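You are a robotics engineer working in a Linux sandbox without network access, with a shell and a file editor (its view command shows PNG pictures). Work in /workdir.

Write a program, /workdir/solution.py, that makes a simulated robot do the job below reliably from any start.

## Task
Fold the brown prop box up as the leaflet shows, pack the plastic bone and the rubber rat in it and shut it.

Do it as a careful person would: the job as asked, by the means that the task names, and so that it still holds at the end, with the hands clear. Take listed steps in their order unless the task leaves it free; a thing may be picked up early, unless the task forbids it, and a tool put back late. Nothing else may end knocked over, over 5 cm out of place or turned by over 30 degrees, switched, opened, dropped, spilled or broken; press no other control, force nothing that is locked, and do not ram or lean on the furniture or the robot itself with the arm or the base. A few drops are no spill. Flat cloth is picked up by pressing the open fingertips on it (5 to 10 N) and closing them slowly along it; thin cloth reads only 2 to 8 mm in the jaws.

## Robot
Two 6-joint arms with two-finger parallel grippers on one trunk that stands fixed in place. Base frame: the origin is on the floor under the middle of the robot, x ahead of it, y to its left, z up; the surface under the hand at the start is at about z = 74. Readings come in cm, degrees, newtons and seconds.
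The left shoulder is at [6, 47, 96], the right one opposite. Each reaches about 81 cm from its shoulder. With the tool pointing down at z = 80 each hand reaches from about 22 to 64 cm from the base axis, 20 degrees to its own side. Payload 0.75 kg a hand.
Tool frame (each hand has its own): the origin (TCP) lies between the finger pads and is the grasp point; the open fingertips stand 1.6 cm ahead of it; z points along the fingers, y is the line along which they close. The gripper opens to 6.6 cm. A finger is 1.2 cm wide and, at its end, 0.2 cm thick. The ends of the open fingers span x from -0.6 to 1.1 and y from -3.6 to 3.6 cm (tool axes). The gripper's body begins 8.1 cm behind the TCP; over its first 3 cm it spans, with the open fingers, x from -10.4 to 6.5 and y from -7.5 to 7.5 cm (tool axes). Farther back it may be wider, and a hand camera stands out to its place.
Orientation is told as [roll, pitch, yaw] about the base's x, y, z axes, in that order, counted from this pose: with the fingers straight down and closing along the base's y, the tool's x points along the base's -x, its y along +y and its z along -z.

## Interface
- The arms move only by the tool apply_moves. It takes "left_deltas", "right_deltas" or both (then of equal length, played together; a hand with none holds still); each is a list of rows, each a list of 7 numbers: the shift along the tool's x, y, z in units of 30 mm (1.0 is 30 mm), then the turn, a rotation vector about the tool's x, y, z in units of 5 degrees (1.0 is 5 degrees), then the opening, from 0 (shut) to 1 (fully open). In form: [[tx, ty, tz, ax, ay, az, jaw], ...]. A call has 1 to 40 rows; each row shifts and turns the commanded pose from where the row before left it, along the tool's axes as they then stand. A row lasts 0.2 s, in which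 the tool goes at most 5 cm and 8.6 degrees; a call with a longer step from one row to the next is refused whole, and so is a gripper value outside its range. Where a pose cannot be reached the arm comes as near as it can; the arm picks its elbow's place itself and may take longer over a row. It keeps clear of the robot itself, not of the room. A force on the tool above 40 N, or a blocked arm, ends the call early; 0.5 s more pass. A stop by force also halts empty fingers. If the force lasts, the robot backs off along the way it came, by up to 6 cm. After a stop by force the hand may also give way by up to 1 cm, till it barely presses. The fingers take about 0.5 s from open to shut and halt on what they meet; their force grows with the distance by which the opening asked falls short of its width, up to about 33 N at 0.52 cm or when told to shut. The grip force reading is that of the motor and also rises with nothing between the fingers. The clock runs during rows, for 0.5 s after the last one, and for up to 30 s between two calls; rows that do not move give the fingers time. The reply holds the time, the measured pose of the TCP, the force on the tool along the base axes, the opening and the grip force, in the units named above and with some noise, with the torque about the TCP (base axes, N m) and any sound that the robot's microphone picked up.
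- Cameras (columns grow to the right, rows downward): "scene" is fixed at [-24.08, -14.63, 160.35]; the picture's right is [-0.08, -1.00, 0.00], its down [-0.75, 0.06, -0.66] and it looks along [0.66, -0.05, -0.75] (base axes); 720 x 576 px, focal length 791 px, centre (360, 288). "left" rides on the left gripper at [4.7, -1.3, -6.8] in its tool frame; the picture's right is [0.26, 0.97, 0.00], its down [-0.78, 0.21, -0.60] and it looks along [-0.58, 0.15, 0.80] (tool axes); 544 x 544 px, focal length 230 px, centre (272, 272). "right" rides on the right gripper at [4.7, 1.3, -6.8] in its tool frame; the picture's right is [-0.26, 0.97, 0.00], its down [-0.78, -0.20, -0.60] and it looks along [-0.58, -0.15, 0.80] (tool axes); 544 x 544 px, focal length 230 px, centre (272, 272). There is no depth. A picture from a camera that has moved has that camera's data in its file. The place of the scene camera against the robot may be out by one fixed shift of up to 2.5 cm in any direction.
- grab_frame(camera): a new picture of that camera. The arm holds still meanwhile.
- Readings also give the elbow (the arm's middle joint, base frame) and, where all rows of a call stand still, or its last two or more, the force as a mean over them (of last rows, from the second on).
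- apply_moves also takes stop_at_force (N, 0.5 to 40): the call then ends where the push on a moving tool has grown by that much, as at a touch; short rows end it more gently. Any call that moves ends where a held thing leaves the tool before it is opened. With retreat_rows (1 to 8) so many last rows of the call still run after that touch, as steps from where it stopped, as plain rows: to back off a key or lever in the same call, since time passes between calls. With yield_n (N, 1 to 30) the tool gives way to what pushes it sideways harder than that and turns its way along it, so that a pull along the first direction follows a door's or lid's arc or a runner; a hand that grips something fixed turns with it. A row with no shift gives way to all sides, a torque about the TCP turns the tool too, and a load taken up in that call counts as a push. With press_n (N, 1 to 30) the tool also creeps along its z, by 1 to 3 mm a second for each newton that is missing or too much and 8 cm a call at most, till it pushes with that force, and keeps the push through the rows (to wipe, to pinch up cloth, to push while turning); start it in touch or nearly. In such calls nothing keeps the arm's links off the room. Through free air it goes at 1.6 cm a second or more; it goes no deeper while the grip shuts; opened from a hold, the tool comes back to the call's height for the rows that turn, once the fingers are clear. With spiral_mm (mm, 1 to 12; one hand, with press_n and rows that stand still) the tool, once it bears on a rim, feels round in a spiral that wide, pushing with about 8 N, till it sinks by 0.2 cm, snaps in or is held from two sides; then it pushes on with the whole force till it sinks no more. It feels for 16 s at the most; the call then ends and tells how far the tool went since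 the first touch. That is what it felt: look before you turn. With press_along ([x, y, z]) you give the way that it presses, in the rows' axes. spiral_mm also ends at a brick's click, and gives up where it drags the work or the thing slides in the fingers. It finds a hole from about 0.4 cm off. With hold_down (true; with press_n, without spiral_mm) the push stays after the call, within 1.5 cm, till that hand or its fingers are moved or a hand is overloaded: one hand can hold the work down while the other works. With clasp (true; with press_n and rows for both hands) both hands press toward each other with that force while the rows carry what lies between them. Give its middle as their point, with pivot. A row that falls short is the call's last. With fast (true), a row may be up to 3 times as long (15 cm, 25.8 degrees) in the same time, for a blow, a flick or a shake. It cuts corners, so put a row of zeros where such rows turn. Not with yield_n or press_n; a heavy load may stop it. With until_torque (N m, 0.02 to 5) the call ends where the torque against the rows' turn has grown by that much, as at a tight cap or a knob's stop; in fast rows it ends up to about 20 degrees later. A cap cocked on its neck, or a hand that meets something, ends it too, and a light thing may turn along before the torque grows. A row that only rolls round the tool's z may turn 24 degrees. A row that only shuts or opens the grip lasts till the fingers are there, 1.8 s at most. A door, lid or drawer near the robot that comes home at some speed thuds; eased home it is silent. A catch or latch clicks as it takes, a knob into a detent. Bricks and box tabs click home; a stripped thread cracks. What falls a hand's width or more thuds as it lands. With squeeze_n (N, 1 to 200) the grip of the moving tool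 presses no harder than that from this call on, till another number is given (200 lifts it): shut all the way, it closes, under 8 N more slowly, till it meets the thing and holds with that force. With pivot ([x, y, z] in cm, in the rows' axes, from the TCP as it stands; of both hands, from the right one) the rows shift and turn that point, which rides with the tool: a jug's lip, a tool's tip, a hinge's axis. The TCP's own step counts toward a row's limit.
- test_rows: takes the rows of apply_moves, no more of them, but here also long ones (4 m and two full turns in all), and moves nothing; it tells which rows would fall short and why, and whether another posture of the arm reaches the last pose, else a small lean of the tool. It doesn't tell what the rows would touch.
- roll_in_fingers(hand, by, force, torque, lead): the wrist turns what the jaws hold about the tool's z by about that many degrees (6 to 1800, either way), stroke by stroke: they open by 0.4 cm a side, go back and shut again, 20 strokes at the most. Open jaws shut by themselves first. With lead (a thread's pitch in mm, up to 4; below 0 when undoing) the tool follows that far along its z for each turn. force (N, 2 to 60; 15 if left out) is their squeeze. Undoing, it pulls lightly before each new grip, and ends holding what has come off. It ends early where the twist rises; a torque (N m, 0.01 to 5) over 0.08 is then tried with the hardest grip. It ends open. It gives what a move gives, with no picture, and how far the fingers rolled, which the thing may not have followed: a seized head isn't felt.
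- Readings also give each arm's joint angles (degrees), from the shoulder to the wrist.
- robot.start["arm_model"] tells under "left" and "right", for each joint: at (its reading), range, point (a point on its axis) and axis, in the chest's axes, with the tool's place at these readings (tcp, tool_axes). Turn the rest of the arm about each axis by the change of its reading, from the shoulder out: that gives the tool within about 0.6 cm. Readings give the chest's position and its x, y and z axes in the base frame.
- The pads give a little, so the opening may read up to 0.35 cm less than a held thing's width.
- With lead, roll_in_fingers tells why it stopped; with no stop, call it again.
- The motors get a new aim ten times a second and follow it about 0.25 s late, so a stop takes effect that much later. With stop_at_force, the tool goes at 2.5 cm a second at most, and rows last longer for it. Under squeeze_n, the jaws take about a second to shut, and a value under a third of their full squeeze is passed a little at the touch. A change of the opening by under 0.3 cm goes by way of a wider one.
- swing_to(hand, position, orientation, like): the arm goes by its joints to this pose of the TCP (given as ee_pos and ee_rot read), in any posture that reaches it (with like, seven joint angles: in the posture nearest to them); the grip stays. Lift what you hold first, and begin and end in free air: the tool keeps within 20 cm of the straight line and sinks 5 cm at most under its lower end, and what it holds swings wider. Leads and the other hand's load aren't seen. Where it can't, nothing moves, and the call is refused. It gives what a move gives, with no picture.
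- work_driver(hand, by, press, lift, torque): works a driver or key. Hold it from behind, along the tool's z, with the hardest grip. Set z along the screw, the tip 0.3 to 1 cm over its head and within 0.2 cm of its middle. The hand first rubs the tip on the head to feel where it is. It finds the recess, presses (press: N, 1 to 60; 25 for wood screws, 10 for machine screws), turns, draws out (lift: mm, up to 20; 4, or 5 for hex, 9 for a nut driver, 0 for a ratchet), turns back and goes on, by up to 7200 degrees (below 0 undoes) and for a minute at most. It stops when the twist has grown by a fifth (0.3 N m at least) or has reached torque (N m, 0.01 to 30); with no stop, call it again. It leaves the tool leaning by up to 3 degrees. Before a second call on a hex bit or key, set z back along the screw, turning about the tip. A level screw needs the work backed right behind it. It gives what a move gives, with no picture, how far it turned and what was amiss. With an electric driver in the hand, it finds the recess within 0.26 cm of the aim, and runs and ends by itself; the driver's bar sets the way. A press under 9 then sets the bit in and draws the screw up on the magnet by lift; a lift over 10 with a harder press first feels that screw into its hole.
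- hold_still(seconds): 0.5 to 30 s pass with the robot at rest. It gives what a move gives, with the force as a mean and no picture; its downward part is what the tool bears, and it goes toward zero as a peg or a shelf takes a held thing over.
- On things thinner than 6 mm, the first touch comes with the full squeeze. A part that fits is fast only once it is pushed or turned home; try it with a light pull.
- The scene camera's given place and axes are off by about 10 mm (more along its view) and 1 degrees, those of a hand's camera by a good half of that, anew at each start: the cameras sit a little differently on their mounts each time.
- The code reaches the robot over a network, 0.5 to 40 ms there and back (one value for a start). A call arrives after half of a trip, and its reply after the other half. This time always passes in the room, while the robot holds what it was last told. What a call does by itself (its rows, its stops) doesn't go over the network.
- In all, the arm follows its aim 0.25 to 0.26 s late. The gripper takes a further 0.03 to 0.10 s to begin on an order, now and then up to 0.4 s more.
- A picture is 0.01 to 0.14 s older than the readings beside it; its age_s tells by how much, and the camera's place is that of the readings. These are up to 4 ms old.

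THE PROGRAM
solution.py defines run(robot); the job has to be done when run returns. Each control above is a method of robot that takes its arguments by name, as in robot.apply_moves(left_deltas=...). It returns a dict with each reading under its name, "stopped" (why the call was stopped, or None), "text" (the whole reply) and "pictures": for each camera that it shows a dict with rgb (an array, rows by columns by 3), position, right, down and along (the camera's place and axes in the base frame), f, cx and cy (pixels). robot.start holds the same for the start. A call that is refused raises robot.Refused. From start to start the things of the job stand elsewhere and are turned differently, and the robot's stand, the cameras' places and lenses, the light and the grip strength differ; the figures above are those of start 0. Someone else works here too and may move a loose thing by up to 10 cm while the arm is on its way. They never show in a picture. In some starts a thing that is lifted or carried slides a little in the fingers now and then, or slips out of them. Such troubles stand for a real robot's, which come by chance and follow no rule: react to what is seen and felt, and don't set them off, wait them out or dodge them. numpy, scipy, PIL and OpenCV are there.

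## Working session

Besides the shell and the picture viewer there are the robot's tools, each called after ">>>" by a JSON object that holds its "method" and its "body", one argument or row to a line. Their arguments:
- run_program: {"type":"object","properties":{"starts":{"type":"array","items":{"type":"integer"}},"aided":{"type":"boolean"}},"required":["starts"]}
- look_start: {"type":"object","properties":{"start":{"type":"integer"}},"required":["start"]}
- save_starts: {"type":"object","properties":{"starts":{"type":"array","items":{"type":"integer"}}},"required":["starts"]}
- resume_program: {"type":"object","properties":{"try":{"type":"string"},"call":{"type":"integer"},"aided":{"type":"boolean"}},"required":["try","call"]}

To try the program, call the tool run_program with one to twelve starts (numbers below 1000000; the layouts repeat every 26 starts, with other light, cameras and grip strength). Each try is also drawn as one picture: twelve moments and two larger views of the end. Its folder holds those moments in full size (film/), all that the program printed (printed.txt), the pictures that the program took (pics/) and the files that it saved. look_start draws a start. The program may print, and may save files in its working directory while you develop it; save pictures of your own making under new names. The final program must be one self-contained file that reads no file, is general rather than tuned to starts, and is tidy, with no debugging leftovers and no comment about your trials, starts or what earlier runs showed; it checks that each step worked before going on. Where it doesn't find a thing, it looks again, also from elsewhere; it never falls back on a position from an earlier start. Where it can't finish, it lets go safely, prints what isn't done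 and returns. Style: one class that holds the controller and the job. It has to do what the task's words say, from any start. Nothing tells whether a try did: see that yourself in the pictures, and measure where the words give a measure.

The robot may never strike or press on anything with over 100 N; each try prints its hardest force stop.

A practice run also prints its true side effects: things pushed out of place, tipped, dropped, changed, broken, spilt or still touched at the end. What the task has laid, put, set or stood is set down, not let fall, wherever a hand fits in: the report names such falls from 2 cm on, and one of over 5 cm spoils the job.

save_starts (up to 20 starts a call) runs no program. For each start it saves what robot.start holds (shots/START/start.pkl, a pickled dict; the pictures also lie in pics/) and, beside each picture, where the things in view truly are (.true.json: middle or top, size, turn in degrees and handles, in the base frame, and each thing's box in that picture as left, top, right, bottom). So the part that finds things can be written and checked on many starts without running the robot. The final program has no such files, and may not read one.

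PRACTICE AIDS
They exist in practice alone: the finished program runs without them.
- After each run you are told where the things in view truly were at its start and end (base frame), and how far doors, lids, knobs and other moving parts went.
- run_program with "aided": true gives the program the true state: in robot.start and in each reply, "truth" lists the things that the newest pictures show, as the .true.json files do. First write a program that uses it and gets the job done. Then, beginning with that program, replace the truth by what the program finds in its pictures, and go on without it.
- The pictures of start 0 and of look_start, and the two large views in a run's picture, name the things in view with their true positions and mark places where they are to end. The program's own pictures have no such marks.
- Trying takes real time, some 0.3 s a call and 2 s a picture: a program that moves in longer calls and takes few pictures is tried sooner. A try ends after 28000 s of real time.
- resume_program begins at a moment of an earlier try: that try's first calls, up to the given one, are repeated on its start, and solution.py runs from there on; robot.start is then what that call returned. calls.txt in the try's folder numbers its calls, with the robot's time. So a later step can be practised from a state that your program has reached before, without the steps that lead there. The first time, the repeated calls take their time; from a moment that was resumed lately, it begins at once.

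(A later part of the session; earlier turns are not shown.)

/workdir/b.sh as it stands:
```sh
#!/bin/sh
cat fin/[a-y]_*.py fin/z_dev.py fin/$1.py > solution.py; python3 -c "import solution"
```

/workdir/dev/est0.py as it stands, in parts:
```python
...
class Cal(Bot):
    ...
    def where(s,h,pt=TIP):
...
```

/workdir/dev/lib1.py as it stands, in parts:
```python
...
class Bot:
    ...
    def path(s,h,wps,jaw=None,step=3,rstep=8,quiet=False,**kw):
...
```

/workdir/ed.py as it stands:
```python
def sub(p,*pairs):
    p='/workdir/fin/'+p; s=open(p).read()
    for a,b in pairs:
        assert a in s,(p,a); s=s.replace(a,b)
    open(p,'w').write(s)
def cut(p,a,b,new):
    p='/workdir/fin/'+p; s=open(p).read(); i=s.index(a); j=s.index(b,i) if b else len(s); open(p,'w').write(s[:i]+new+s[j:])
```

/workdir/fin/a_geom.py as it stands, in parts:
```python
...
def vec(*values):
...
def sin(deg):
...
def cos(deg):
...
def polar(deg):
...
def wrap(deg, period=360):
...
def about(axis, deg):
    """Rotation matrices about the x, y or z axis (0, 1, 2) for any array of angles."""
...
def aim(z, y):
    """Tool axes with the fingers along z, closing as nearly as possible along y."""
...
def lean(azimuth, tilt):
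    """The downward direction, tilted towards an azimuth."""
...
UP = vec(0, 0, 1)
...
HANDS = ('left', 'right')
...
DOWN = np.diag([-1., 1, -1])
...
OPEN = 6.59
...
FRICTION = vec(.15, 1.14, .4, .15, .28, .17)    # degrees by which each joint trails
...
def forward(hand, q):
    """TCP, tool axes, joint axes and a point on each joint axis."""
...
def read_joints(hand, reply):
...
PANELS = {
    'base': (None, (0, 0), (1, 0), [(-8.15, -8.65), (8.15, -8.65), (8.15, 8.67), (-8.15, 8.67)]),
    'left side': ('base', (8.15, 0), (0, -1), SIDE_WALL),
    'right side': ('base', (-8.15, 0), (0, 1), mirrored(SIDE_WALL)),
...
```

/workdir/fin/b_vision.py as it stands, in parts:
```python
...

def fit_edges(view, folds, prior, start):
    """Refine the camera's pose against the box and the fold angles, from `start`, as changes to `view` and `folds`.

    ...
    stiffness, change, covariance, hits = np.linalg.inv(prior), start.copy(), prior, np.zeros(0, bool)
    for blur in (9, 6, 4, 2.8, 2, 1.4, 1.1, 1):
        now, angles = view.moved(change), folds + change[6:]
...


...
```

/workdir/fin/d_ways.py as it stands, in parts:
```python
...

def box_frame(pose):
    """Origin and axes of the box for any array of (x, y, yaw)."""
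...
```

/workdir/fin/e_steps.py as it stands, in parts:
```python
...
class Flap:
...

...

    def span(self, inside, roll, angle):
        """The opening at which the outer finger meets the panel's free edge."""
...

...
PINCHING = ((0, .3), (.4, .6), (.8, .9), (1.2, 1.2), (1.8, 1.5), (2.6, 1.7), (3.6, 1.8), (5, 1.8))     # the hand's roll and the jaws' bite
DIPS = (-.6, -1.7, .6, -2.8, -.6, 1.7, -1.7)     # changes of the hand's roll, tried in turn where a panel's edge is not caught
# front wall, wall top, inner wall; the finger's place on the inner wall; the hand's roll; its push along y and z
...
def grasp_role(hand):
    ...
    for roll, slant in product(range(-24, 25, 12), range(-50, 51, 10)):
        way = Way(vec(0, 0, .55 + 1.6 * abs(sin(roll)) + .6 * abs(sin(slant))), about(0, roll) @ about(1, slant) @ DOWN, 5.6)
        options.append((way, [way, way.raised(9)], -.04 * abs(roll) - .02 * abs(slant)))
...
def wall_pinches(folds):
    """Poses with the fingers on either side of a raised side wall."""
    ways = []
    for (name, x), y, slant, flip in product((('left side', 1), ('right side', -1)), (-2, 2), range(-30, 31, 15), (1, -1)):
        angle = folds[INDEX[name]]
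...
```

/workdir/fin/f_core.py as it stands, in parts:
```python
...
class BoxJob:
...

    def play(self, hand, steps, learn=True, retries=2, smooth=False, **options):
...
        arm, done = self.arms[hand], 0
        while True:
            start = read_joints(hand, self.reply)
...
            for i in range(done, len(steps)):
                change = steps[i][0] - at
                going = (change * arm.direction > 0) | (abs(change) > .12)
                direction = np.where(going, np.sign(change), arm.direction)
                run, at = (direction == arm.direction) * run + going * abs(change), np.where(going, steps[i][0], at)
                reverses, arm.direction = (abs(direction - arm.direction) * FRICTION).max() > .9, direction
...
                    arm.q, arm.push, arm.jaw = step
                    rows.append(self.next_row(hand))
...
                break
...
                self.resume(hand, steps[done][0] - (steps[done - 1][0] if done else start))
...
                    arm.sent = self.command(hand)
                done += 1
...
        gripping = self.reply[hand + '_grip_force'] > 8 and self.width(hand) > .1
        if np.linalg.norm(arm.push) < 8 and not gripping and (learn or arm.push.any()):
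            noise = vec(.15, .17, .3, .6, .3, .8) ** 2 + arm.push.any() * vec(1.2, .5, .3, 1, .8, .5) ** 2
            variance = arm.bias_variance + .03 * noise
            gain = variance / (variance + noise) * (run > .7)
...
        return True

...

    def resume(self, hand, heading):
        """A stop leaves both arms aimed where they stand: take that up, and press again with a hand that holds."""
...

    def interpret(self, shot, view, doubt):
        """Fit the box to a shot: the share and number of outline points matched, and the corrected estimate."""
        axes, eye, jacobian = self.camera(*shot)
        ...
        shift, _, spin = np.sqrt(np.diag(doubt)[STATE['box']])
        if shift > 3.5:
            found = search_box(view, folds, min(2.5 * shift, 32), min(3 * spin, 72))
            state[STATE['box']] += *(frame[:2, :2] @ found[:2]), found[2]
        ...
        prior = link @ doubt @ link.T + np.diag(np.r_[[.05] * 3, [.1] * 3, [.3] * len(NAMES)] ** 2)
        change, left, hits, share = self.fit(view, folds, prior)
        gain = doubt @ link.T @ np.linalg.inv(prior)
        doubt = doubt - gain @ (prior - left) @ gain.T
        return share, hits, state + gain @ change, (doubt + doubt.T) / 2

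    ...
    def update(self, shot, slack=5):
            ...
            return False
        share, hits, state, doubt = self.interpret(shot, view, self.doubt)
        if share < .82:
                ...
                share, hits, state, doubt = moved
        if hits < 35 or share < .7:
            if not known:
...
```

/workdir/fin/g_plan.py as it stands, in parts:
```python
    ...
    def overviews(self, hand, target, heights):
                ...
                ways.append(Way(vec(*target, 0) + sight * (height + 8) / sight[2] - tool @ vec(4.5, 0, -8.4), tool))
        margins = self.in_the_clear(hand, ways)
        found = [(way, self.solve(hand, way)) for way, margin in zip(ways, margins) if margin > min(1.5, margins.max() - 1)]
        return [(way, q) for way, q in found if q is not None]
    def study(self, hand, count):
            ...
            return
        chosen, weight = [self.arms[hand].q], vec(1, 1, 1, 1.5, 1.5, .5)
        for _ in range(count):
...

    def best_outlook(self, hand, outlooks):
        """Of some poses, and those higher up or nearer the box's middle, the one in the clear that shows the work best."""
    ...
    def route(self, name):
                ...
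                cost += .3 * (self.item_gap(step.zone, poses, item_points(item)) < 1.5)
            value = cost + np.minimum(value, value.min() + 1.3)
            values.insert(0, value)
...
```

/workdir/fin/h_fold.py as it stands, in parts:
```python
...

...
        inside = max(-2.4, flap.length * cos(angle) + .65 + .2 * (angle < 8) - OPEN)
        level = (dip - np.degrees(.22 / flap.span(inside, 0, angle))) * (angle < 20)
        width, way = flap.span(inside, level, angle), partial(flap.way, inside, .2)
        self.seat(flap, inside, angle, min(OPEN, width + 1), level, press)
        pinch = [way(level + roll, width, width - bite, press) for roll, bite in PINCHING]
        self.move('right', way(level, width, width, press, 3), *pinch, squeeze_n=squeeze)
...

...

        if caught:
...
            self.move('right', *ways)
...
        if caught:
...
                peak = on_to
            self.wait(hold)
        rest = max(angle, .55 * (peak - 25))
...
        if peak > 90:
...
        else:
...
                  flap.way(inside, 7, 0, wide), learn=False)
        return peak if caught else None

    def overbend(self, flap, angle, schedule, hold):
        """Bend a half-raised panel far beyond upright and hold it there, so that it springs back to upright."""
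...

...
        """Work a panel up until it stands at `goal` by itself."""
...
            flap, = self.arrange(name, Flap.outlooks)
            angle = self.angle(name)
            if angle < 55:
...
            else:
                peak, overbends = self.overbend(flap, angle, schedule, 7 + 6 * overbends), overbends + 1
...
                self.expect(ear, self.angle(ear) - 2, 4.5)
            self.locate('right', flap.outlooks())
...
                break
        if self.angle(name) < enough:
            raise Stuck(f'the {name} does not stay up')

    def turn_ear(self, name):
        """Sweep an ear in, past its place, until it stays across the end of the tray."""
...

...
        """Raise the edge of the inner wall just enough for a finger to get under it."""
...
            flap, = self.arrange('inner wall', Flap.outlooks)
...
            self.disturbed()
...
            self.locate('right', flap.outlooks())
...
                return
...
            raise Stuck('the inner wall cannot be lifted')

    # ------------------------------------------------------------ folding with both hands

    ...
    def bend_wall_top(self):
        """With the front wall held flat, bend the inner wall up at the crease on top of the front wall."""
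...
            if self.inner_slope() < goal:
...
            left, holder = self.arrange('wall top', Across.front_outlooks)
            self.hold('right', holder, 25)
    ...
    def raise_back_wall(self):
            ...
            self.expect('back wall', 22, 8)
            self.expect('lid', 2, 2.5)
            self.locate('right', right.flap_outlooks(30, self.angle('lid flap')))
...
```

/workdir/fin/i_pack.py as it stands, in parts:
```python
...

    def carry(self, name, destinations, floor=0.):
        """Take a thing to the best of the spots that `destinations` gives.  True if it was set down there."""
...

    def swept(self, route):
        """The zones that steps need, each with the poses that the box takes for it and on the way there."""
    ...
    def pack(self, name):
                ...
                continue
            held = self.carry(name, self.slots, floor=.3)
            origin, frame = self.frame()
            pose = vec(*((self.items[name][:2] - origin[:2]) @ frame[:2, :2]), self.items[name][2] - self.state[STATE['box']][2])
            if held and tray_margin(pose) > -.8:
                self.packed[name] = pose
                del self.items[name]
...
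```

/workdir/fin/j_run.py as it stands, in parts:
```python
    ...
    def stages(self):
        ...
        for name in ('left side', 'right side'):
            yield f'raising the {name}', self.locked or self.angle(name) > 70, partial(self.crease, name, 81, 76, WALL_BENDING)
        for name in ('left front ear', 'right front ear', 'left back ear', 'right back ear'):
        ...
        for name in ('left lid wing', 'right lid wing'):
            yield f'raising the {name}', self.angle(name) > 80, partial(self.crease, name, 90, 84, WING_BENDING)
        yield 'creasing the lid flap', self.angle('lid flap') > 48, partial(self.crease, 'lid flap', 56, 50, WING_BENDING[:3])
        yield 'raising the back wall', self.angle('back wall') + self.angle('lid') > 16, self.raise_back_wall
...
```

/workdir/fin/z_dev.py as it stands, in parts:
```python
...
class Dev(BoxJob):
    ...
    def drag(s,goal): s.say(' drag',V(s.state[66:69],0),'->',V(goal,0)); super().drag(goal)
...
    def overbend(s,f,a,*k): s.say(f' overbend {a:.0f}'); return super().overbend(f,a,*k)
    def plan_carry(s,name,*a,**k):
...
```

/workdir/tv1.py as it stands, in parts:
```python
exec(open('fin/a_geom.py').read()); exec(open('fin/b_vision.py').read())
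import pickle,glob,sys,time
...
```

```bash
cd /workdir; python3 - <<'E'
from ed import *
cut('f_core.py',"    def play(self","    def resume(self",'''    def play(self, hand, steps, learn=True, retries=2, smooth=False, **options):
        """Go through steps of (joint angles, push, jaw); where a call ends early, go on from there.  True if all were done."""
        arm, done = self.arms[hand], 0
        while True:
            start = read_joints(hand, self.reply)
            at, run, rows, marks = arm.q if np.linalg.norm(arm.push) > 5 else start, np.zeros(6), [], []
            for i in range(done, len(steps)):
                change = steps[i][0] - at
                going = (change * arm.direction > 0) | (abs(change) > .12)
                direction = np.where(going, np.sign(change), arm.direction)
                run, at = (direction == arm.direction) * run + going * abs(change), np.where(going, steps[i][0], at)
                reverses, arm.direction = (abs(direction - arm.direction) * FRICTION).max() > .9, direction
                for step in [(arm.q, arm.push, arm.jaw)] * bool(reverses and not smooth) + [steps[i]] * (1 + (i == len(steps) - 1)):
                    arm.q, arm.push, arm.jaw = step
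                    rows.append(self.next_row(hand))
                    marks.append((i, replace(arm)))
            last = self.send(hand, rows, **options)
            if last is None:
                break
            done, mark = marks[last]
            if self.reply['stopped']:
                self.resume(hand, steps[done][0] - (steps[done - 1][0] if done else start))
                retries -= 1
            else:       # out of reach: the robot's aim stays at the nearest pose that it can take
                vars(arm).update(vars(mark))
                if not arm.push.any():
                    arm.q = read_joints(hand, self.reply)
                    arm.sent = self.command(hand)
                done += 1
            if retries < 0 or done == len(steps):
                return retries >= 0 and abs(steps[-1][0] - arm.q).max() < 3
        gripping = self.reply[hand + '_grip_force'] > 8 and self.width(hand) > .1
        if np.linalg.norm(arm.push) < 8 and not gripping and (learn or arm.push.any()):
            noise = vec(.15, .17, .3, .6, .3, .8) ** 2 + arm.push.any() * vec(1.2, .5, .3, 1, .8, .5) ** 2
            variance = arm.bias_variance + .03 * noise
            gain = variance / (variance + noise) * (run > .7)
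            lag = np.clip(arm.q - read_joints(hand, self.reply), -2, 2)
            arm.bias, arm.bias_variance = arm.bias + gain * lag, variance * (1 - gain) + .01
        return True

    def send(self, hand, rows, **options):
        """Play rows; if they end early, gives the index of the last one."""
        for first in range(0, len(rows), 40):
            reply = self.call('apply_moves', **{hand + '_deltas': rows[first:first + 40]}, **options)
            why = reply['stopped'] or ''.join(re.findall('out of reach.*', reply['text']))
            if why:
                row = re.search(r'row (\\d+)', why)
                return min(len(rows) - 1, first + (int(row.group(1)) - 1 if row else 0))
        return None

''')
cut('h_fold.py',"    def stroke(self","    def overbend",'''    def stroke(self, flap, angle, squeeze, dip, top=42, on_to=0, hold=4, press=26):
        """Pinch the panel's edge and roll the hand, so that friction lifts it.  Gives the angle reached, or None if it slips."""
        flap = flap.toed(4)
        inside = max(-2.4, flap.length * cos(angle) + .65 + .2 * (angle < 8) - OPEN)
        level = (dip - np.degrees(.22 / flap.span(inside, 0, angle))) * (angle < 20)
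        width, way = flap.span(inside, level, angle), partial(flap.way, inside, .2)
        self.seat(flap, inside, angle, min(OPEN, width + 1), level, press)
        pinch = [way(level + roll, width, width - bite, press) for roll, bite in PINCHING]
        self.move('right', way(level, width, width, press, 3), *pinch, squeeze_n=squeeze)
        slid = max(0, width - self.width('right') - .15)
        caught, place = slid < min(PINCHING[-1][1] - .6, .3 - inside), inside + slid
        roll, peak, ways, eased = level + PINCHING[-1][0], angle, [], .7 * press

        def against(a, roll, bite, press):
            return way(roll, flap.gap(place, roll, a), flap.gap(place, roll, a) - bite, press)

        if caught:
            for roll in np.linspace(roll + 3, top, int(top / 4)):
                peak = roll + np.degrees(np.arcsin(min(.95, sin(angle) - place * sin(roll) / flap.length)))
                width = flap.span(place, roll, peak)
                ways.append(way(roll, width, width - 1.5, np.interp(roll, [15, 42], [press, eased])))
            self.move('right', *ways)
            caught = self.width('right') > ways[-1].jaw + .5 or peak > top + 35
        if caught:
            if on_to > peak > top + 40:
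                self.move('right', *(against(a, top, .3, eased) for a in np.linspace(peak, on_to, 8)), squeeze_n=22, learn=False)
                peak = on_to
            self.wait(hold)
        rest = max(angle, .55 * (peak - 25))
        wide, half = min(OPEN, flap.gap(place, 0, rest) + 1.2), roll / 2 * (peak <= 90)
        if peak > 90:
            back = [against(a, np.interp(a, [rest, 90, peak], [0, 5, top]), -.3, eased) for a in np.linspace(peak, rest, 12)[1:]]
        else:
            back = [way(roll - 1, width, press=15), way(roll - 2, wide, press=14, rows=4), way(half, wide, press=10)]
        self.move('right', *back, way(half, wide, press=10, rows=2), flap.way(inside, 1.2, half, wide, rows=3),
                  flap.way(inside, 7, 0, wide), learn=False)
        return peak if caught else None

''')
cut('h_fold.py',"    def crease(self","    def turn_ear",'''    def crease(self, name, goal, enough, schedule):
        """Work a panel up until it stands at `goal` by itself."""
        slips = overbends = 0
        for _ in range(12):
            flap, = self.arrange(name, Flap.outlooks)
            angle = self.angle(name)
            if angle < 55:
                peak = self.stroke(flap, angle, 11, DIPS[slips], on_to=min(125, 1.67 * goal + 20))
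            else:
                peak, overbends = self.overbend(flap, angle, schedule, 7 + 6 * overbends), overbends + 1
            slips += peak is None
            self.sprung_back(name, angle, peak or 0)
            for ear in (other for other in NAMES if PANELS[other][0] == name and angle >= 55):
                self.expect(ear, self.angle(ear) - 2, 4.5)
            self.locate('right', flap.outlooks())
            if self.angle(name) >= goal or slips == len(DIPS) or overbends == 2:
                break
        if self.angle(name) < enough:
            raise Stuck(f'the {name} does not stay up')

''')
cut('h_fold.py',"    def lift_inner_edge(self","    # ------------------------------------------------------------ folding with both",'''    def lift_inner_edge(self):
        """Raise the edge of the inner wall just enough for a finger to get under it."""
        for dip in DIPS:
            flap, = self.arrange('inner wall', Flap.outlooks)
            lifted = self.stroke(flap, max(0, self.inner_slope()), 9, dip, top=30, hold=3) is not None
            self.disturbed()
            for name in ('wall top', 'inner wall'):
                self.expect(name, self.angle(name) + 3 * lifted, 3.5)
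            self.locate('right', flap.outlooks())
            if self.inner_slope() >= (7 if lifted else 11):
                return
        if self.inner_slope() < 4:
            raise Stuck('the inner wall cannot be lifted')

''')
sub('h_fold.py',('''        for goal in (6, 10, 14):
            if self.inner_slope() < goal:
                self.lift_inner_edge(goal)
''','''        for goal in (7, 12, 16):
            if self.inner_slope() < goal:
                self.lift_inner_edge()
'''))
sub('e_steps.py',("DIPS = (0, -1.2, 1.2, -2.4, 0, -1.2)     #","DIPS = (-.6, -1.7, .6, -2.8, -.6, 1.7, -1.7)     #"),
('''    def span(self, inside, roll, angle):''','''    def toed(self, angle):
        """Turned so that the outer fingertip meets the panel's edge with its low corner first."""
        return replace(self, out=self.out * cos(angle) - self.along * sin(angle), along=self.along * cos(angle) + self.out * sin(angle))

    def span(self, inside, roll, angle):'''))
sub('j_run.py',("WALL_BENDING, 10)","WALL_BENDING)"),("WING_BENDING, 11)","WING_BENDING)"),("WING_BENDING[:3], 11)","WING_BENDING[:3])"))
sub('z_dev.py',("def stroke(s,f,a,sq,**k): s.say(f' stroke {a:.0f} sq{sq:.0f}',V(f.along[:2],0),f.slant,f.corner); return super().stroke(f,a,sq,**k)",
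"def stroke(s,f,a,sq,dip,**k):\n        r=super().stroke(f,a,sq,dip,**k); s.say(f' stroke {a:.0f} sq{sq:.0f}',V(f.along[:2],0),f.slant,f.corner,'peak',r and round(r)); return r"))
s=open('lg.py').read().replace("""t=re.sub(r'stroke (\\S+) .*',r'S',t)""","""t=re.sub(r'stroke .*peak None',r'x',t); t=re.sub(r'stroke (\\S+) .*',r'S',t)"""); open('lg.py','w').write(s)
E
./b.sh x2; python3 vw.py 058_start15 282 284 296 804 826 058_start1 636; grep -E "^#(2[789][0-9]|30[0-4]) " runs/058_start15/log.txt | cut -c1-130 | head -24
```

```text
#270     r (0.1,16.2,0.0) e(0.1,-0.1,0.0) w6.5 F(5,4,27)  B(-1.0,0.4,0.0)
#272     r (0.0,15.8,0.1) e(0.0,-0.1,0.0) w5.7 F(9,7,8)  B(-1.0,0.4,0.0)
#274     r (-0.3,15.5,1.4) e(-0.3,0.1,-0.1) w5.0 F(-1,2,22) rfe=88 wt=19 iw=21 B(-1.0,0.1,1.0)
#277     r (0.1,16.4,7.2) e(0.1,0.1,0.2) w6.6 F(-2,-2,-8) wt=5 iw=6 B(-1.1,-0.2,1.0)
#279   look r ok 82:0.92 (41,-26,24)e(1.1,0.0,-0.2) rs=82~2/87 wt=9~3/5 iw=-0~1/6
#279  carry plastic bone 2.3 left (42,10,330) (0.1,0.2,-1.0)
#282   look l ok 126:0.71 179:0.98 (43,-26,26)e(2.6,-0.3,2.4) ls=80~1/80 rs=88~2/87 lfe=82~2/80 rfe=87~1/86 lbe=79~3/81 rbe=86~3/8
#284   look l ok 37:0.50 61:0.87 (37,-28,23)e(-2.7,-1.8,-1.0) ls=81~2/80 rs=87~1/87 lfe=81~1/80 rfe=88~1/86 lbe=79~6/81 rbe=86~6/8
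#286   look l ok 163:0.99 (37,-27,22)e(-3.0,-0.8,-2.0) lbe=79~5/81 rbe=86~5/87 iw=-0~1/6
#288   look l ok 192:0.93 (38,-27,23)e(-2.4,-0.9,-1.4) lbe=78~5/81 rbe=86~5/87 iw=-0~1/6
#290   look l ok 106:0.60 147:0.88 (38,-28,23)e(-1.7,-2.0,-1.3) ls=76~2/80 rs=87~1/87 lfe=78~3/80 rfe=88~3/86 lbe=77~6/81 rbe=86~7
#292   look l ok 74:0.97 (38,-27,23)e(-1.8,-1.0,-0.8) lbe=76~6/81 rbe=85~7/87 iw=-0~1/6
#294   look l ok 159:0.95 (37,-28,22)e(-2.8,-1.7,-2.1) lbe=76~3/81 rbe=82~3/87 iw=-0~1/6
#294  carry plastic bone 2.3 left (42,10,330) (0.1,0.2,-1.0)
#296   look l BAD 0:0.00 7:0.09 (37,-28,22)e(-2.8,-1.7,-2.1) ls=81~1/80 rs=87~1/87 lfe=81~1/80 rfe=88~1/86 lbe=76~3/81 rbe=82~3/87
#296   sight plastic bone False  
#298   sight plastic bone True (32.4,5.9,156.0) (-2.8,-1.6,-6.0)
#298  carry plastic bone 2.3 left (42,10,330) (0.1,0.1,-1.0)
#300   look l BAD 0:0.00 2:0.02 (37,-28,22)e(-2.8,-1.7,-2.1) ls=81~1/80 rs=87~1/87 lfe=81~1/80 rfe=88~1/86 lbe=76~3/81 rbe=82~3/87
#300   sight plastic bone True (33.0,5.6,162.0) (-2.2,-1.9,0.0)
#300  carry plastic bone 2.3 left (42,10,330) (0.1,0.2,-1.0)
#303     l (8.5,32.4,3.8) e(0.0,0.0,-0.1) w5.6 F(0,-2,4)  B(3.2,0.5,2.1)Traceback (most recent call last):
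  File "/workdir/vw.py", line 17, in <module>
    d,shot=load(run,a); s=job(d); ok=s.update(shot); im=shot[1]['rgb'][...,::-1].copy()
           ~~~~^^^^^^^
  File "/workdir/vw.py", line 7, in load
    d=pickle.load(open(f'/workdir/runs/{run}/shot{int(n):03d}.pkl','rb')); c,p,q=d['shot']; p=dict(p); p['rgb']=cv2.imdecode(p['rgb'],1); return d,(c,p,q)
                  ~~~~^^^^^^^^^^^^^^^^^^^^^^^^^^^^^^^^^^^^^^^^^^^^^^^^^^
FileNotFoundError: [Errno 2] No such file or directory: '/workdir/runs/058_start15/shot826.pkl'
```

View /workdir/v/a.png

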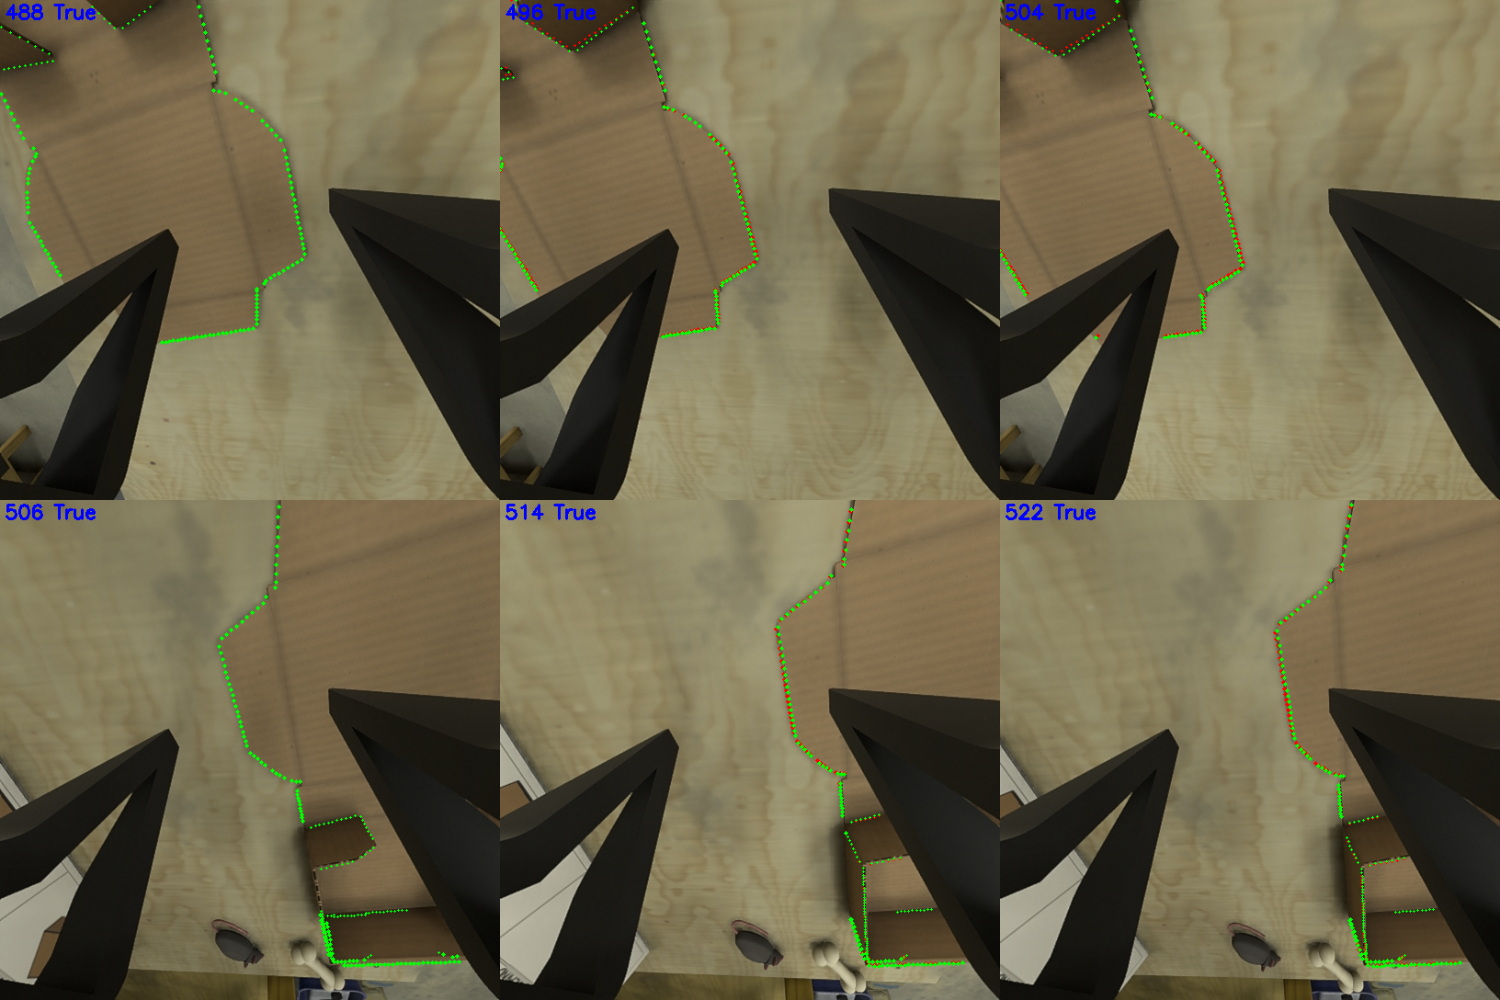

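```bash
cd /workdir; grep -h "sight" runs/058_start15/log.txt | tail -9 | cut -c1-70; grep -h "sight" runs/058_start1/log.txt | head -5 | cut -c1-70; python3 vw.py 058_start15 282 284 296 804 $(grep -h "sight rubber rat False" runs/058_start15/log.txt | tail -1 | awk -F'[# ]' '{print $2}') 058_start1 $(grep -h "sight" runs/058_start1/log.txt | head -1 | awk -F'[# ]' '{print $2}') && python3 -c "
import cv2; a=cv2.imread('v/a.png'); cv2.imwrite('v/b.png',cv2.resize(a,None,fx=.8,fy=.8,interpolation=cv2.INTER_AREA))"
```

```text
#808   sight rubber rat False  
#810   sight rubber rat True (53.7,8.9,42.0) (-1.1,0.0,-2.0)
#812   sight rubber rat False  
#814   sight rubber rat True (53.7,8.9,42.0) (-1.1,0.0,-2.0)
#816   sight rubber rat False  
#818   sight rubber rat True (53.7,8.9,42.0) (-1.1,0.0,-2.0)
#827   sight rubber rat False  
#830   sight plastic bone True (34.6,11.4,0.0) (0.3,-0.1,0.0)
#839   sight plastic bone True (43.3,-11.5,102.0) (0.3,-0.8,4.0)
#636   sight rubber rat True (66.0,15.2,84.0) (0.4,0.5,-2.0)
#643   sight rubber rat True (65.4,15.5,84.0) (-0.2,0.8,-2.0)
#645   sight rubber rat True (66.0,15.2,84.0) (0.4,0.5,-2.0)
#652   sight rubber rat True (65.4,15.5,84.0) (-0.2,0.8,-2.0)
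#658   sight rubber rat True (66.0,15.2,90.0) (0.4,0.5,4.0)
```

View /workdir/v/b.png

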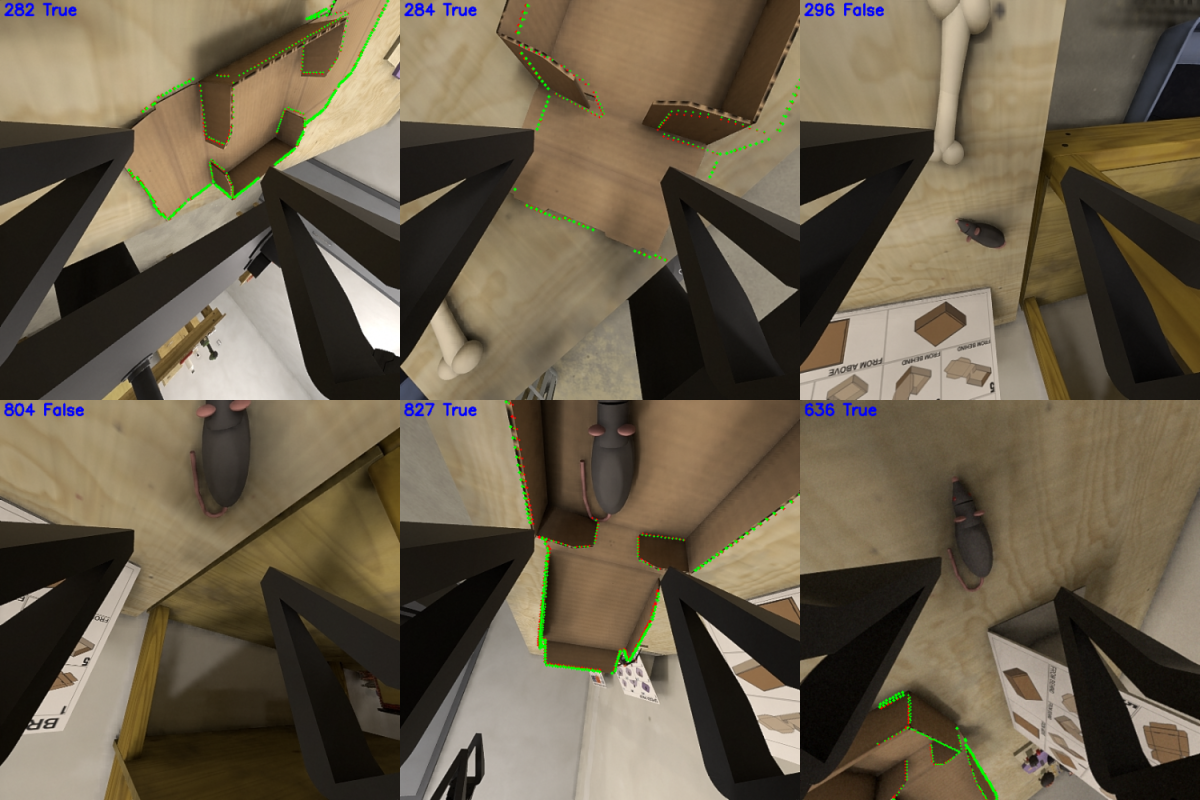

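```bash
cd /workdir; awk -F'[# ]' '$2>=632 && $2<=660' runs/058_start1/log.txt | grep -v look | cut -c1-120 | head -22; ls runs/058_start1/film | tr '\n' ' '; python3 - <<'E'
import cv2,glob,numpy as np
a=cv2.imread('/workdir/start0/pics/000_scene.png')
f=sorted(glob.glob('/workdir/shots/1/pics/*scene.png')+glob.glob('/workdir/shots/1/*scene.png')); g=sorted(glob.glob('/workdir/shots/16/pics/*scene.png')+glob.glob('/workdir/shots/16/*scene.png')); h=sorted(glob.glob('/workdir/shots/23/pics/*scene.png')+glob.glob('/workdir/shots/23/*scene.png'))
cv2.imwrite('/workdir/v/b.png',np.hstack([cv2.imread(x[0])[:400,:420] for x in (f,g,h)]))
E
```

```text
#632 == 14 packing the rubber rat t=1553 real=2154
#632  carry rubber rat -1.1 left (38,-11,90) (0.4,-0.1,-0.9)
#632  carry rubber rat 0.7 left (30,24,300) (0.4,-0.1,-0.9)
#636   sight rubber rat True (66.0,15.2,84.0) (0.4,0.5,-2.0)
#636  carry rubber rat -0.4 left (30,24,300) (0.4,-0.1,-0.9)
#638     l (24.3,25.0,4.0) e(-0.1,-0.1,-0.3) w5.6 F(5,-3,5) 
#639     l (24.8,24.9,2.8) e(0.3,-0.2,1.5) w5.6 F(-15,9,5) 
#640     l (25.0,25.0,3.6) e(0.6,-0.2,2.3) w0.0 F(0,0,-7) 
#641     l (24.9,25.0,7.7) e(0.0,0.1,0.4) w5.0 F(3,-4,-8) 
#643   sight rubber rat True (65.4,15.5,84.0) (-0.2,0.8,-2.0)
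#643  carry rubber rat -1.5 left (38,-11,260) (0.4,-0.2,-0.9)
#643  carry rubber rat -1.5 left (38,-11,260) (0.4,-0.2,-0.9)
#643  carry rubber rat -1.5 left (38,-11,260) (0.4,-0.2,-0.9)
#643  carry rubber rat 0.2 left (32,24,300) (0.4,-0.1,-0.9)
#645   sight rubber rat True (66.0,15.2,84.0) (0.4,0.5,-2.0)
#645  carry rubber rat -0.4 left (30,24,300) (0.4,-0.1,-0.9)
#647     l (24.5,25.3,4.2) e(0.1,0.1,-0.1) w5.6 F(-10,6,5) 
#648     l (24.8,25.0,2.8) e(0.3,-0.1,1.5) w5.6 F(-26,16,4) 
#649     l (24.9,24.9,3.7) e(0.5,-0.3,2.4) w0.0 F(-3,3,-6) 
#650     l (25.0,24.7,7.7) e(0.0,-0.1,0.4) w5.0 F(0,0,-9) 
#652   sight rubber rat True (65.4,15.5,84.0) (-0.2,0.8,-2.0)
#652  carry rubber rat -1.5 left (38,-11,260) (0.4,-0.2,-0.9)
00_0s.png 01_652s.png 02_790s.png 03_857s.png 04_915s.png 05_942s.png 06_1017s.png 07_1342s.png 08_1525s.png 09_1534s.png 10_1548s.png 11_1690s.png 
```

View /workdir/v/b.png

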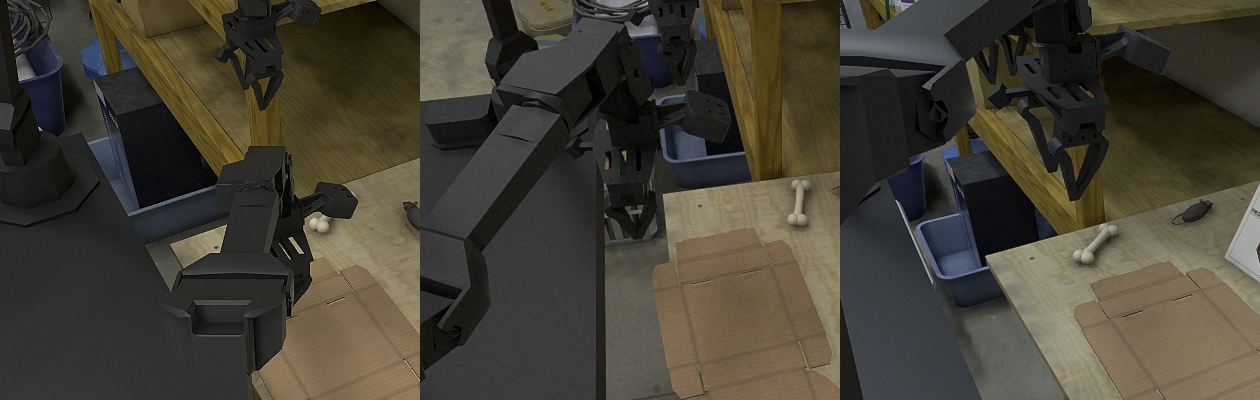

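```bash
cd /workdir; python3 - <<'E'
from ed import *
# --- vision: a wide search may find the match, the usual doubt then weighs it
sub('b_vision.py',('''def fit_edges(view, folds, prior, start):''','''def fit_edges(view, folds, prior, start, blurs=(9, 6, 4, 2.8, 2, 1.4, 1.1, 1)):'''),
("    for blur in (9, 6, 4, 2.8, 2, 1.4, 1.1, 1):","    for blur in blurs:"))
sub('f_core.py',('''    def interpret(self, shot, view, doubt):
        """Fit the box to a shot: the share and number of outline points matched, and the corrected estimate."""''',
'''    def interpret(self, shot, view, doubt, guess=None):
        """Fit the box to a shot, afresh or from a guessed change: share and number of points matched, estimate, doubt, change."""'''),
('''        change, left, hits, share = self.fit(view, folds, prior)
''','''        if guess is None:
            change, left, hits, share = self.fit(view, folds, prior)
        else:
            change, left, hits, share = fit_edges(view, folds, prior, guess, (2.8, 2, 1.4, 1.1, 1))
            share *= change @ np.linalg.solve(prior, change) < 45
'''),
("        return share, hits, state + gain @ change, (doubt + doubt.T) / 2","        return share, hits, state + gain @ change, (doubt + doubt.T) / 2, change"),
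("        if shift > 3.5:\n","        if shift > 8:\n"))
cut('f_core.py',"        share, hits, state, doubt = self.interpret(shot, view, self.doubt)","        if hits < 35",'''        fit = self.interpret(shot, view, self.doubt)
        if fit[0] < .82:
            worked = MOVED_BY @ (self.state[STATE['folds']] > 15)
            moved = self.interpret(shot, view, self.doubt + np.diag(np.r_[np.zeros(66), 5, 5, 10, slack * worked] ** 2))
            if moved[0] > max(fit[0] + .1, .78) and moved[1] > fit[1]:
                fit = self.interpret(shot, view, self.doubt, guess=moved[4])
                fit = moved if fit[0] < moved[0] - .05 else fit
        share, hits, state, doubt, _ = fit
''')
# --- outlooks
sub('d_ways.py',('''def box_frame(pose):''','''def viewing(point, tool, height, ahead=.4):
    """The pose with these tool axes whose camera sees a point of the table `ahead` of the fingers (a slope), from `height` + 8."""
    ray = tool @ vec(-ahead, 0, .9)
    return Way(vec(*point, 0) + ray * (height + 8) / min(ray[2], -.3) - tool @ vec(4.5, 0, -8.4), tool)


def box_frame(pose):'''))
cut('g_plan.py',"        ways = []\n        for (azimuth, tilt)","        margins = self.in_the_clear(hand, ways)\n        found",'''        tools = [aim(lean(*down), vec(*polar(yaw), 0)) for down in [(0, 0), *product(range(0, 360, 60), (20, 38))] for yaw in range(0, 360, 30)]
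        ways = [viewing(target, tool, height) for tool in tools if tool[2] @ [-.4, 0, .9] < -.66 for height in heights]
''')
cut('g_plan.py',"        chosen, weight = [self.arms","    def best_outlook",'''        steepness = [forward(hand, q)[1][2] @ [.4, 0, -.9] for q in postures]
        chosen, weight = [postures[np.argmax(steepness)]], vec(1, 1, 1, 1.5, 1.5, .5)
        while len(chosen) < count:
            chosen.append(postures[np.linalg.norm((postures[:, None] - chosen) * weight, axis=-1).min(1).argmax()])
        for q in chosen[:1] + sorted(chosen[1:], key=lambda q: q[5] * (1 if chosen[0][5] < 0 else -1)):
            self.swing(hand, q, OPEN)
            self.look(hand)

''')
sub('g_plan.py',('''            value = cost + np.minimum''','''            cost[0] -= .7 * (step is self.steps[name] and margin[0] > .8)
            value = cost + np.minimum'''))
sub('h_fold.py',("self.expect('lid', 2, 2.5)","self.expect('lid', 3, 4.5)"))
# --- picking
sub('e_steps.py',("way = Way(vec(0, 0, .55 + 1.6 * abs(sin(roll)) + .6 * abs(sin(slant))), about(0, roll) @ about(1, slant) @ DOWN, 5.6)",
"way = Way(vec(0, 0, .5 + 1.4 * abs(sin(roll)) + .6 * abs(sin(slant))), about(0, roll) @ about(1, slant) @ DOWN, 5.6)"))
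cut('i_pack.py',"    def carry(self","    def swept(self",'''    def inspect(self, hand, way):
        """A shot of the place of a grasp, with the hand turned about as for the grasp."""
        choices = list(product((0, 15, -15, 30, -30), (11, 15, 19)))
        ways = [viewing(way.p[:2], way.R @ about(1, tilt), height, .28) for tilt, height in choices]
        costs = [abs(tilt) / 30 + height / 8 + 15 * max(0, w.R[2] @ [-.3, 0, .95] + .8) for (tilt, height), w in zip(choices, ways)]
        self.travel(hand, ways[np.argmin(costs - 4 * np.minimum(self.in_the_clear(hand, ways), 0))])
        return self.shoot(hand)

    def pick_up(self, hand, pick):
        """Come down round a thing, a little to one side if a finger lands on it, and shut the fingers."""
        closing, fingers = pick.R[:, 1], pick.R[:, 2]
        self.travel(hand, pick.raised(7.5, jaw=OPEN))
        for aside in (0, 1, -1):
            grasp = pick.shifted(-aside * np.copysign(1, closing[2]) * closing * [1, 1, 0], jaw=OPEN)
            around = grasp.raised(1.6 * abs(closing[2]))
            self.move(hand, around.shifted(UP - 2.5 * fingers))
            self.move(hand, around, step=1)
            if self.here(hand, measured=True).p[2] < around.p[2] + .8:
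                break
        self.move(hand, replace(grasp, jaw=0, rows=4), replace(grasp, jaw=0, rows=4), squeeze_n=16, learn=False)

    def carry(self, name, destinations, floor=0.):
        """Take a thing to the best of the spots that `destinations` gives, and note where it ends up."""
        for _ in range(4):
            margin, hand, spot, ways = self.plan_carry(name, *destinations())
            if margin < -2:
                return
            if hand not in self.studied:
                self.study(hand, 7)
                continue
            self.park(HANDS[hand == 'left'])
            before = self.items[name]
            if not self.sight(name, self.inspect(hand, ways[0]), before[:2], 14):
                self.find_thing(name)
            if np.linalg.norm((self.items[name] - before)[:2]) < 3:
                break
        margin, hand, spot, ways = self.plan_carry(name, *destinations(), hands=[hand])
        if margin < -2:
            return
        place = ways[-1].raised(floor - 7.4)
        self.pick_up(hand, ways[0].raised(-7.5))
        wide = min(self.width(hand) + 1.8, 5.4)
        for leg in (ways[:1], ways[1:], [place.raised(2), place]):
            if .7 < self.width(hand) < 5:
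                if floor and leg[-1] is place:
                    self.look(hand, slack=0)
                self.move(hand, *(replace(way, jaw=0) for way in leg), step=3)
        if not .7 < self.width(hand) < 5:
            here = self.here(hand)
            self.move(hand, replace(here, jaw=wide, rows=3), here.raised(max(1, 10 - here.p[2]), jaw=wide))
            self.items[name] = self.from_box(vec(*here.p[:2], 0))
            self.find_thing(name)
            return
        self.items[name] = self.from_box(vec(*place.p[:2], spot[2] - self.state[STATE['box']][2]))
        self.move(hand, replace(place, jaw=0, rows=2), replace(place, jaw=wide, rows=4), place.raised(7, jaw=wide), place.raised(10, jaw=OPEN))
        self.disturbed(.3, 1)
        shot = self.inspect(hand, place)
        if floor:
            self.update(shot)
        self.sight(name, shot, self.items[name][:2], 6)

''')
cut('i_pack.py',"            held = self.carry(name, self.slots","                self.packed[name] = pose",'''            self.carry(name, self.slots, floor=.3)
            origin, frame = self.frame()
            pose = vec(*((self.items[name][:2] - origin[:2]) @ frame[:2, :2]), self.items[name][2] - self.state[STATE['box']][2])
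            if tray_margin(pose) > -.8:
''')
E
./b.sh x2; cat > /tmp/t.py <<'E'
import sys; sys.path.insert(0,'/workdir')
from vw import *
# replay the left study of 058_start15 from its first shot
for run,ns in (('058_start15',(282,284,286,288,290,292,294)),):
    d,_=load(run,ns[0]); s=job(d)
    for n in ns:
        d,shot=load(run,n); ok=s.update(shot); b=d['T']['brown prop box']; x=s.state[66:69]
        print(n,ok,np.round([*(x[:2]-b['centre'][:2]),wrap(x[2]-b['yaw']-180)],1),np.round(s.state[:12],1))
E
python3 /tmp/t.py; cat dry.py | head -40; cat ev.py | head -30
```

```text
282 True [1.  0.1 0.1] [ 0.2  0.  -0.3 -1.9  0.   0.9  0.1 -0.3  0.  -0.5 -0.2  0.2]
284 True [0.8 0.3 0.5] [ 1.2 -0.  -0.1 -2.2  0.7  1.7 -0.9  0.2  0.5 -0.5  0.1  0.3]
286 True [0.8 0.2 0.4] [ 1.2 -0.  -0.2 -2.   0.3  1.6 -1.1  0.1  0.6 -0.6 -0.5  0.3]
288 True [0.8 0.2 0.4] [ 1.3 -0.1 -0.2 -2.2  0.2  1.7 -1.1  0.2  0.7 -0.4 -0.7  0.3]
290 True [0.8 0.2 0.4] [ 1.3 -0.2 -0.1 -2.3  0.2  1.8 -1.1  0.2  0.7 -0.4 -0.7  0.3]
292 True [0.9 0.2 0.4] [ 1.3 -0.1 -0.1 -2.2  0.2  1.9 -1.2  0.2  0.7 -0.4 -0.6  0.3]
294 True [0.8 0.2 0.4] [ 1.3 -0.2 -0.  -2.2  0.2  2.  -1.2  0.2  0.8 -0.5 -0.6  0.2]
import sys,pickle,types,numpy as np; sys.path.insert(0,'/workdir')
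from solution import *
import solution as S
STEPS=plan_steps()
class Rob:
    class Refused(Exception): pass
    start=pickle.load(open('/workdir/shots/15/start.pkl','rb'))
class Dry(BoxJob):
    def __init__(s,pose,folds={},k=7):
        S.plan_steps=lambda:STEPS
        super().__init__(Rob()); s.reply=dict(s.reply); s.state[66:69]=pose; s.state[69:]=fold_vector(folds); s.rec=[]; s.Q=[]
        s.table,s.room,_,_=pickle.load(open(f'/workdir/v/map{k}.pkl','rb')); s.studied={'left','right'}
        for h in HANDS: s.put(h,joints_for(h,*PARKED[h]))
    def put(s,h,q):
        s.arms[h].q=q; t,R=forward(h,q)[:2]; s.reply[h+'_ee_pos']=t; s.reply[h+'_ee_rot']=Rotation.from_matrix(R@DOWN).as_euler('xyz',degrees=True)
        g=SIDE[h]; x=q*[g,1,1,g,1,g]; s.reply[h+'_joint angles']=[x[0],x[1],0,*x[2:]]
    def play(s,hand,steps,**k):
        for q,push,jaw in steps:
            a=s.arms[hand]; a.q,a.push,a.jaw=q,push,jaw; s.next_row(hand); s.Q.append((hand,q,joints_for(hand,*a.sent,q),push))
        s.put(hand,steps[-1][0]); s.reply[hand+'_grip_width']=max(jaw,1.5); return True
    def wait(s,t): pass
    def locate(s,hand,outlooks): s.travel(hand,replace(outlooks[0],jaw=OPEN)); s.Q=[x for x in s.Q if x[3].any()]
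    def arrange(s,name,outlooks):
        m=s.choose(name); s.locate(s.steps[name].roles[0].hand,outlooks(*m)); return m
    def move(s,hand,*ways,**k): s.rec+=[(hand,w) for w in ways]; return super().move(hand,*ways,**k)
# python3 ev.py run... : refit all shots with doubtful folds, error statistics against truth
import sys,glob,re; from vw import *
E=[];bad=0;N=0
for run in sys.argv[1:]:
    for f in sorted(glob.glob(f'runs/{run}/shot*.pkl')):
        n=int(re.search(r'shot(\d+)',f).group(1)); d,shot=load(run,n); s=job(d); sd=s.spread('folds')
        idx=[i for i in np.flatnonzero(sd>4) if NAMES[i] in d['T']]
        if not idx: continue
        ok=s.update(shot); N+=1
        if not ok: bad+=1; continue
        for i in idx:
            e=s.state[69+i]-d['T'][NAMES[i]]['now']; E.append(e)
            if abs(e)>4: print(run,n,NAMES[i],f"{d['state'][69+i]:.0f}~{sd[i]:.0f} -> {s.state[69+i]:.0f}~{s.spread('folds')[i]:.0f} true {d['T'][NAMES[i]]['now']:.0f}")
print(N,'shots',bad,'bad; rms',np.std(E).round(1),'median',np.median(np.abs(E)).round(1))
```

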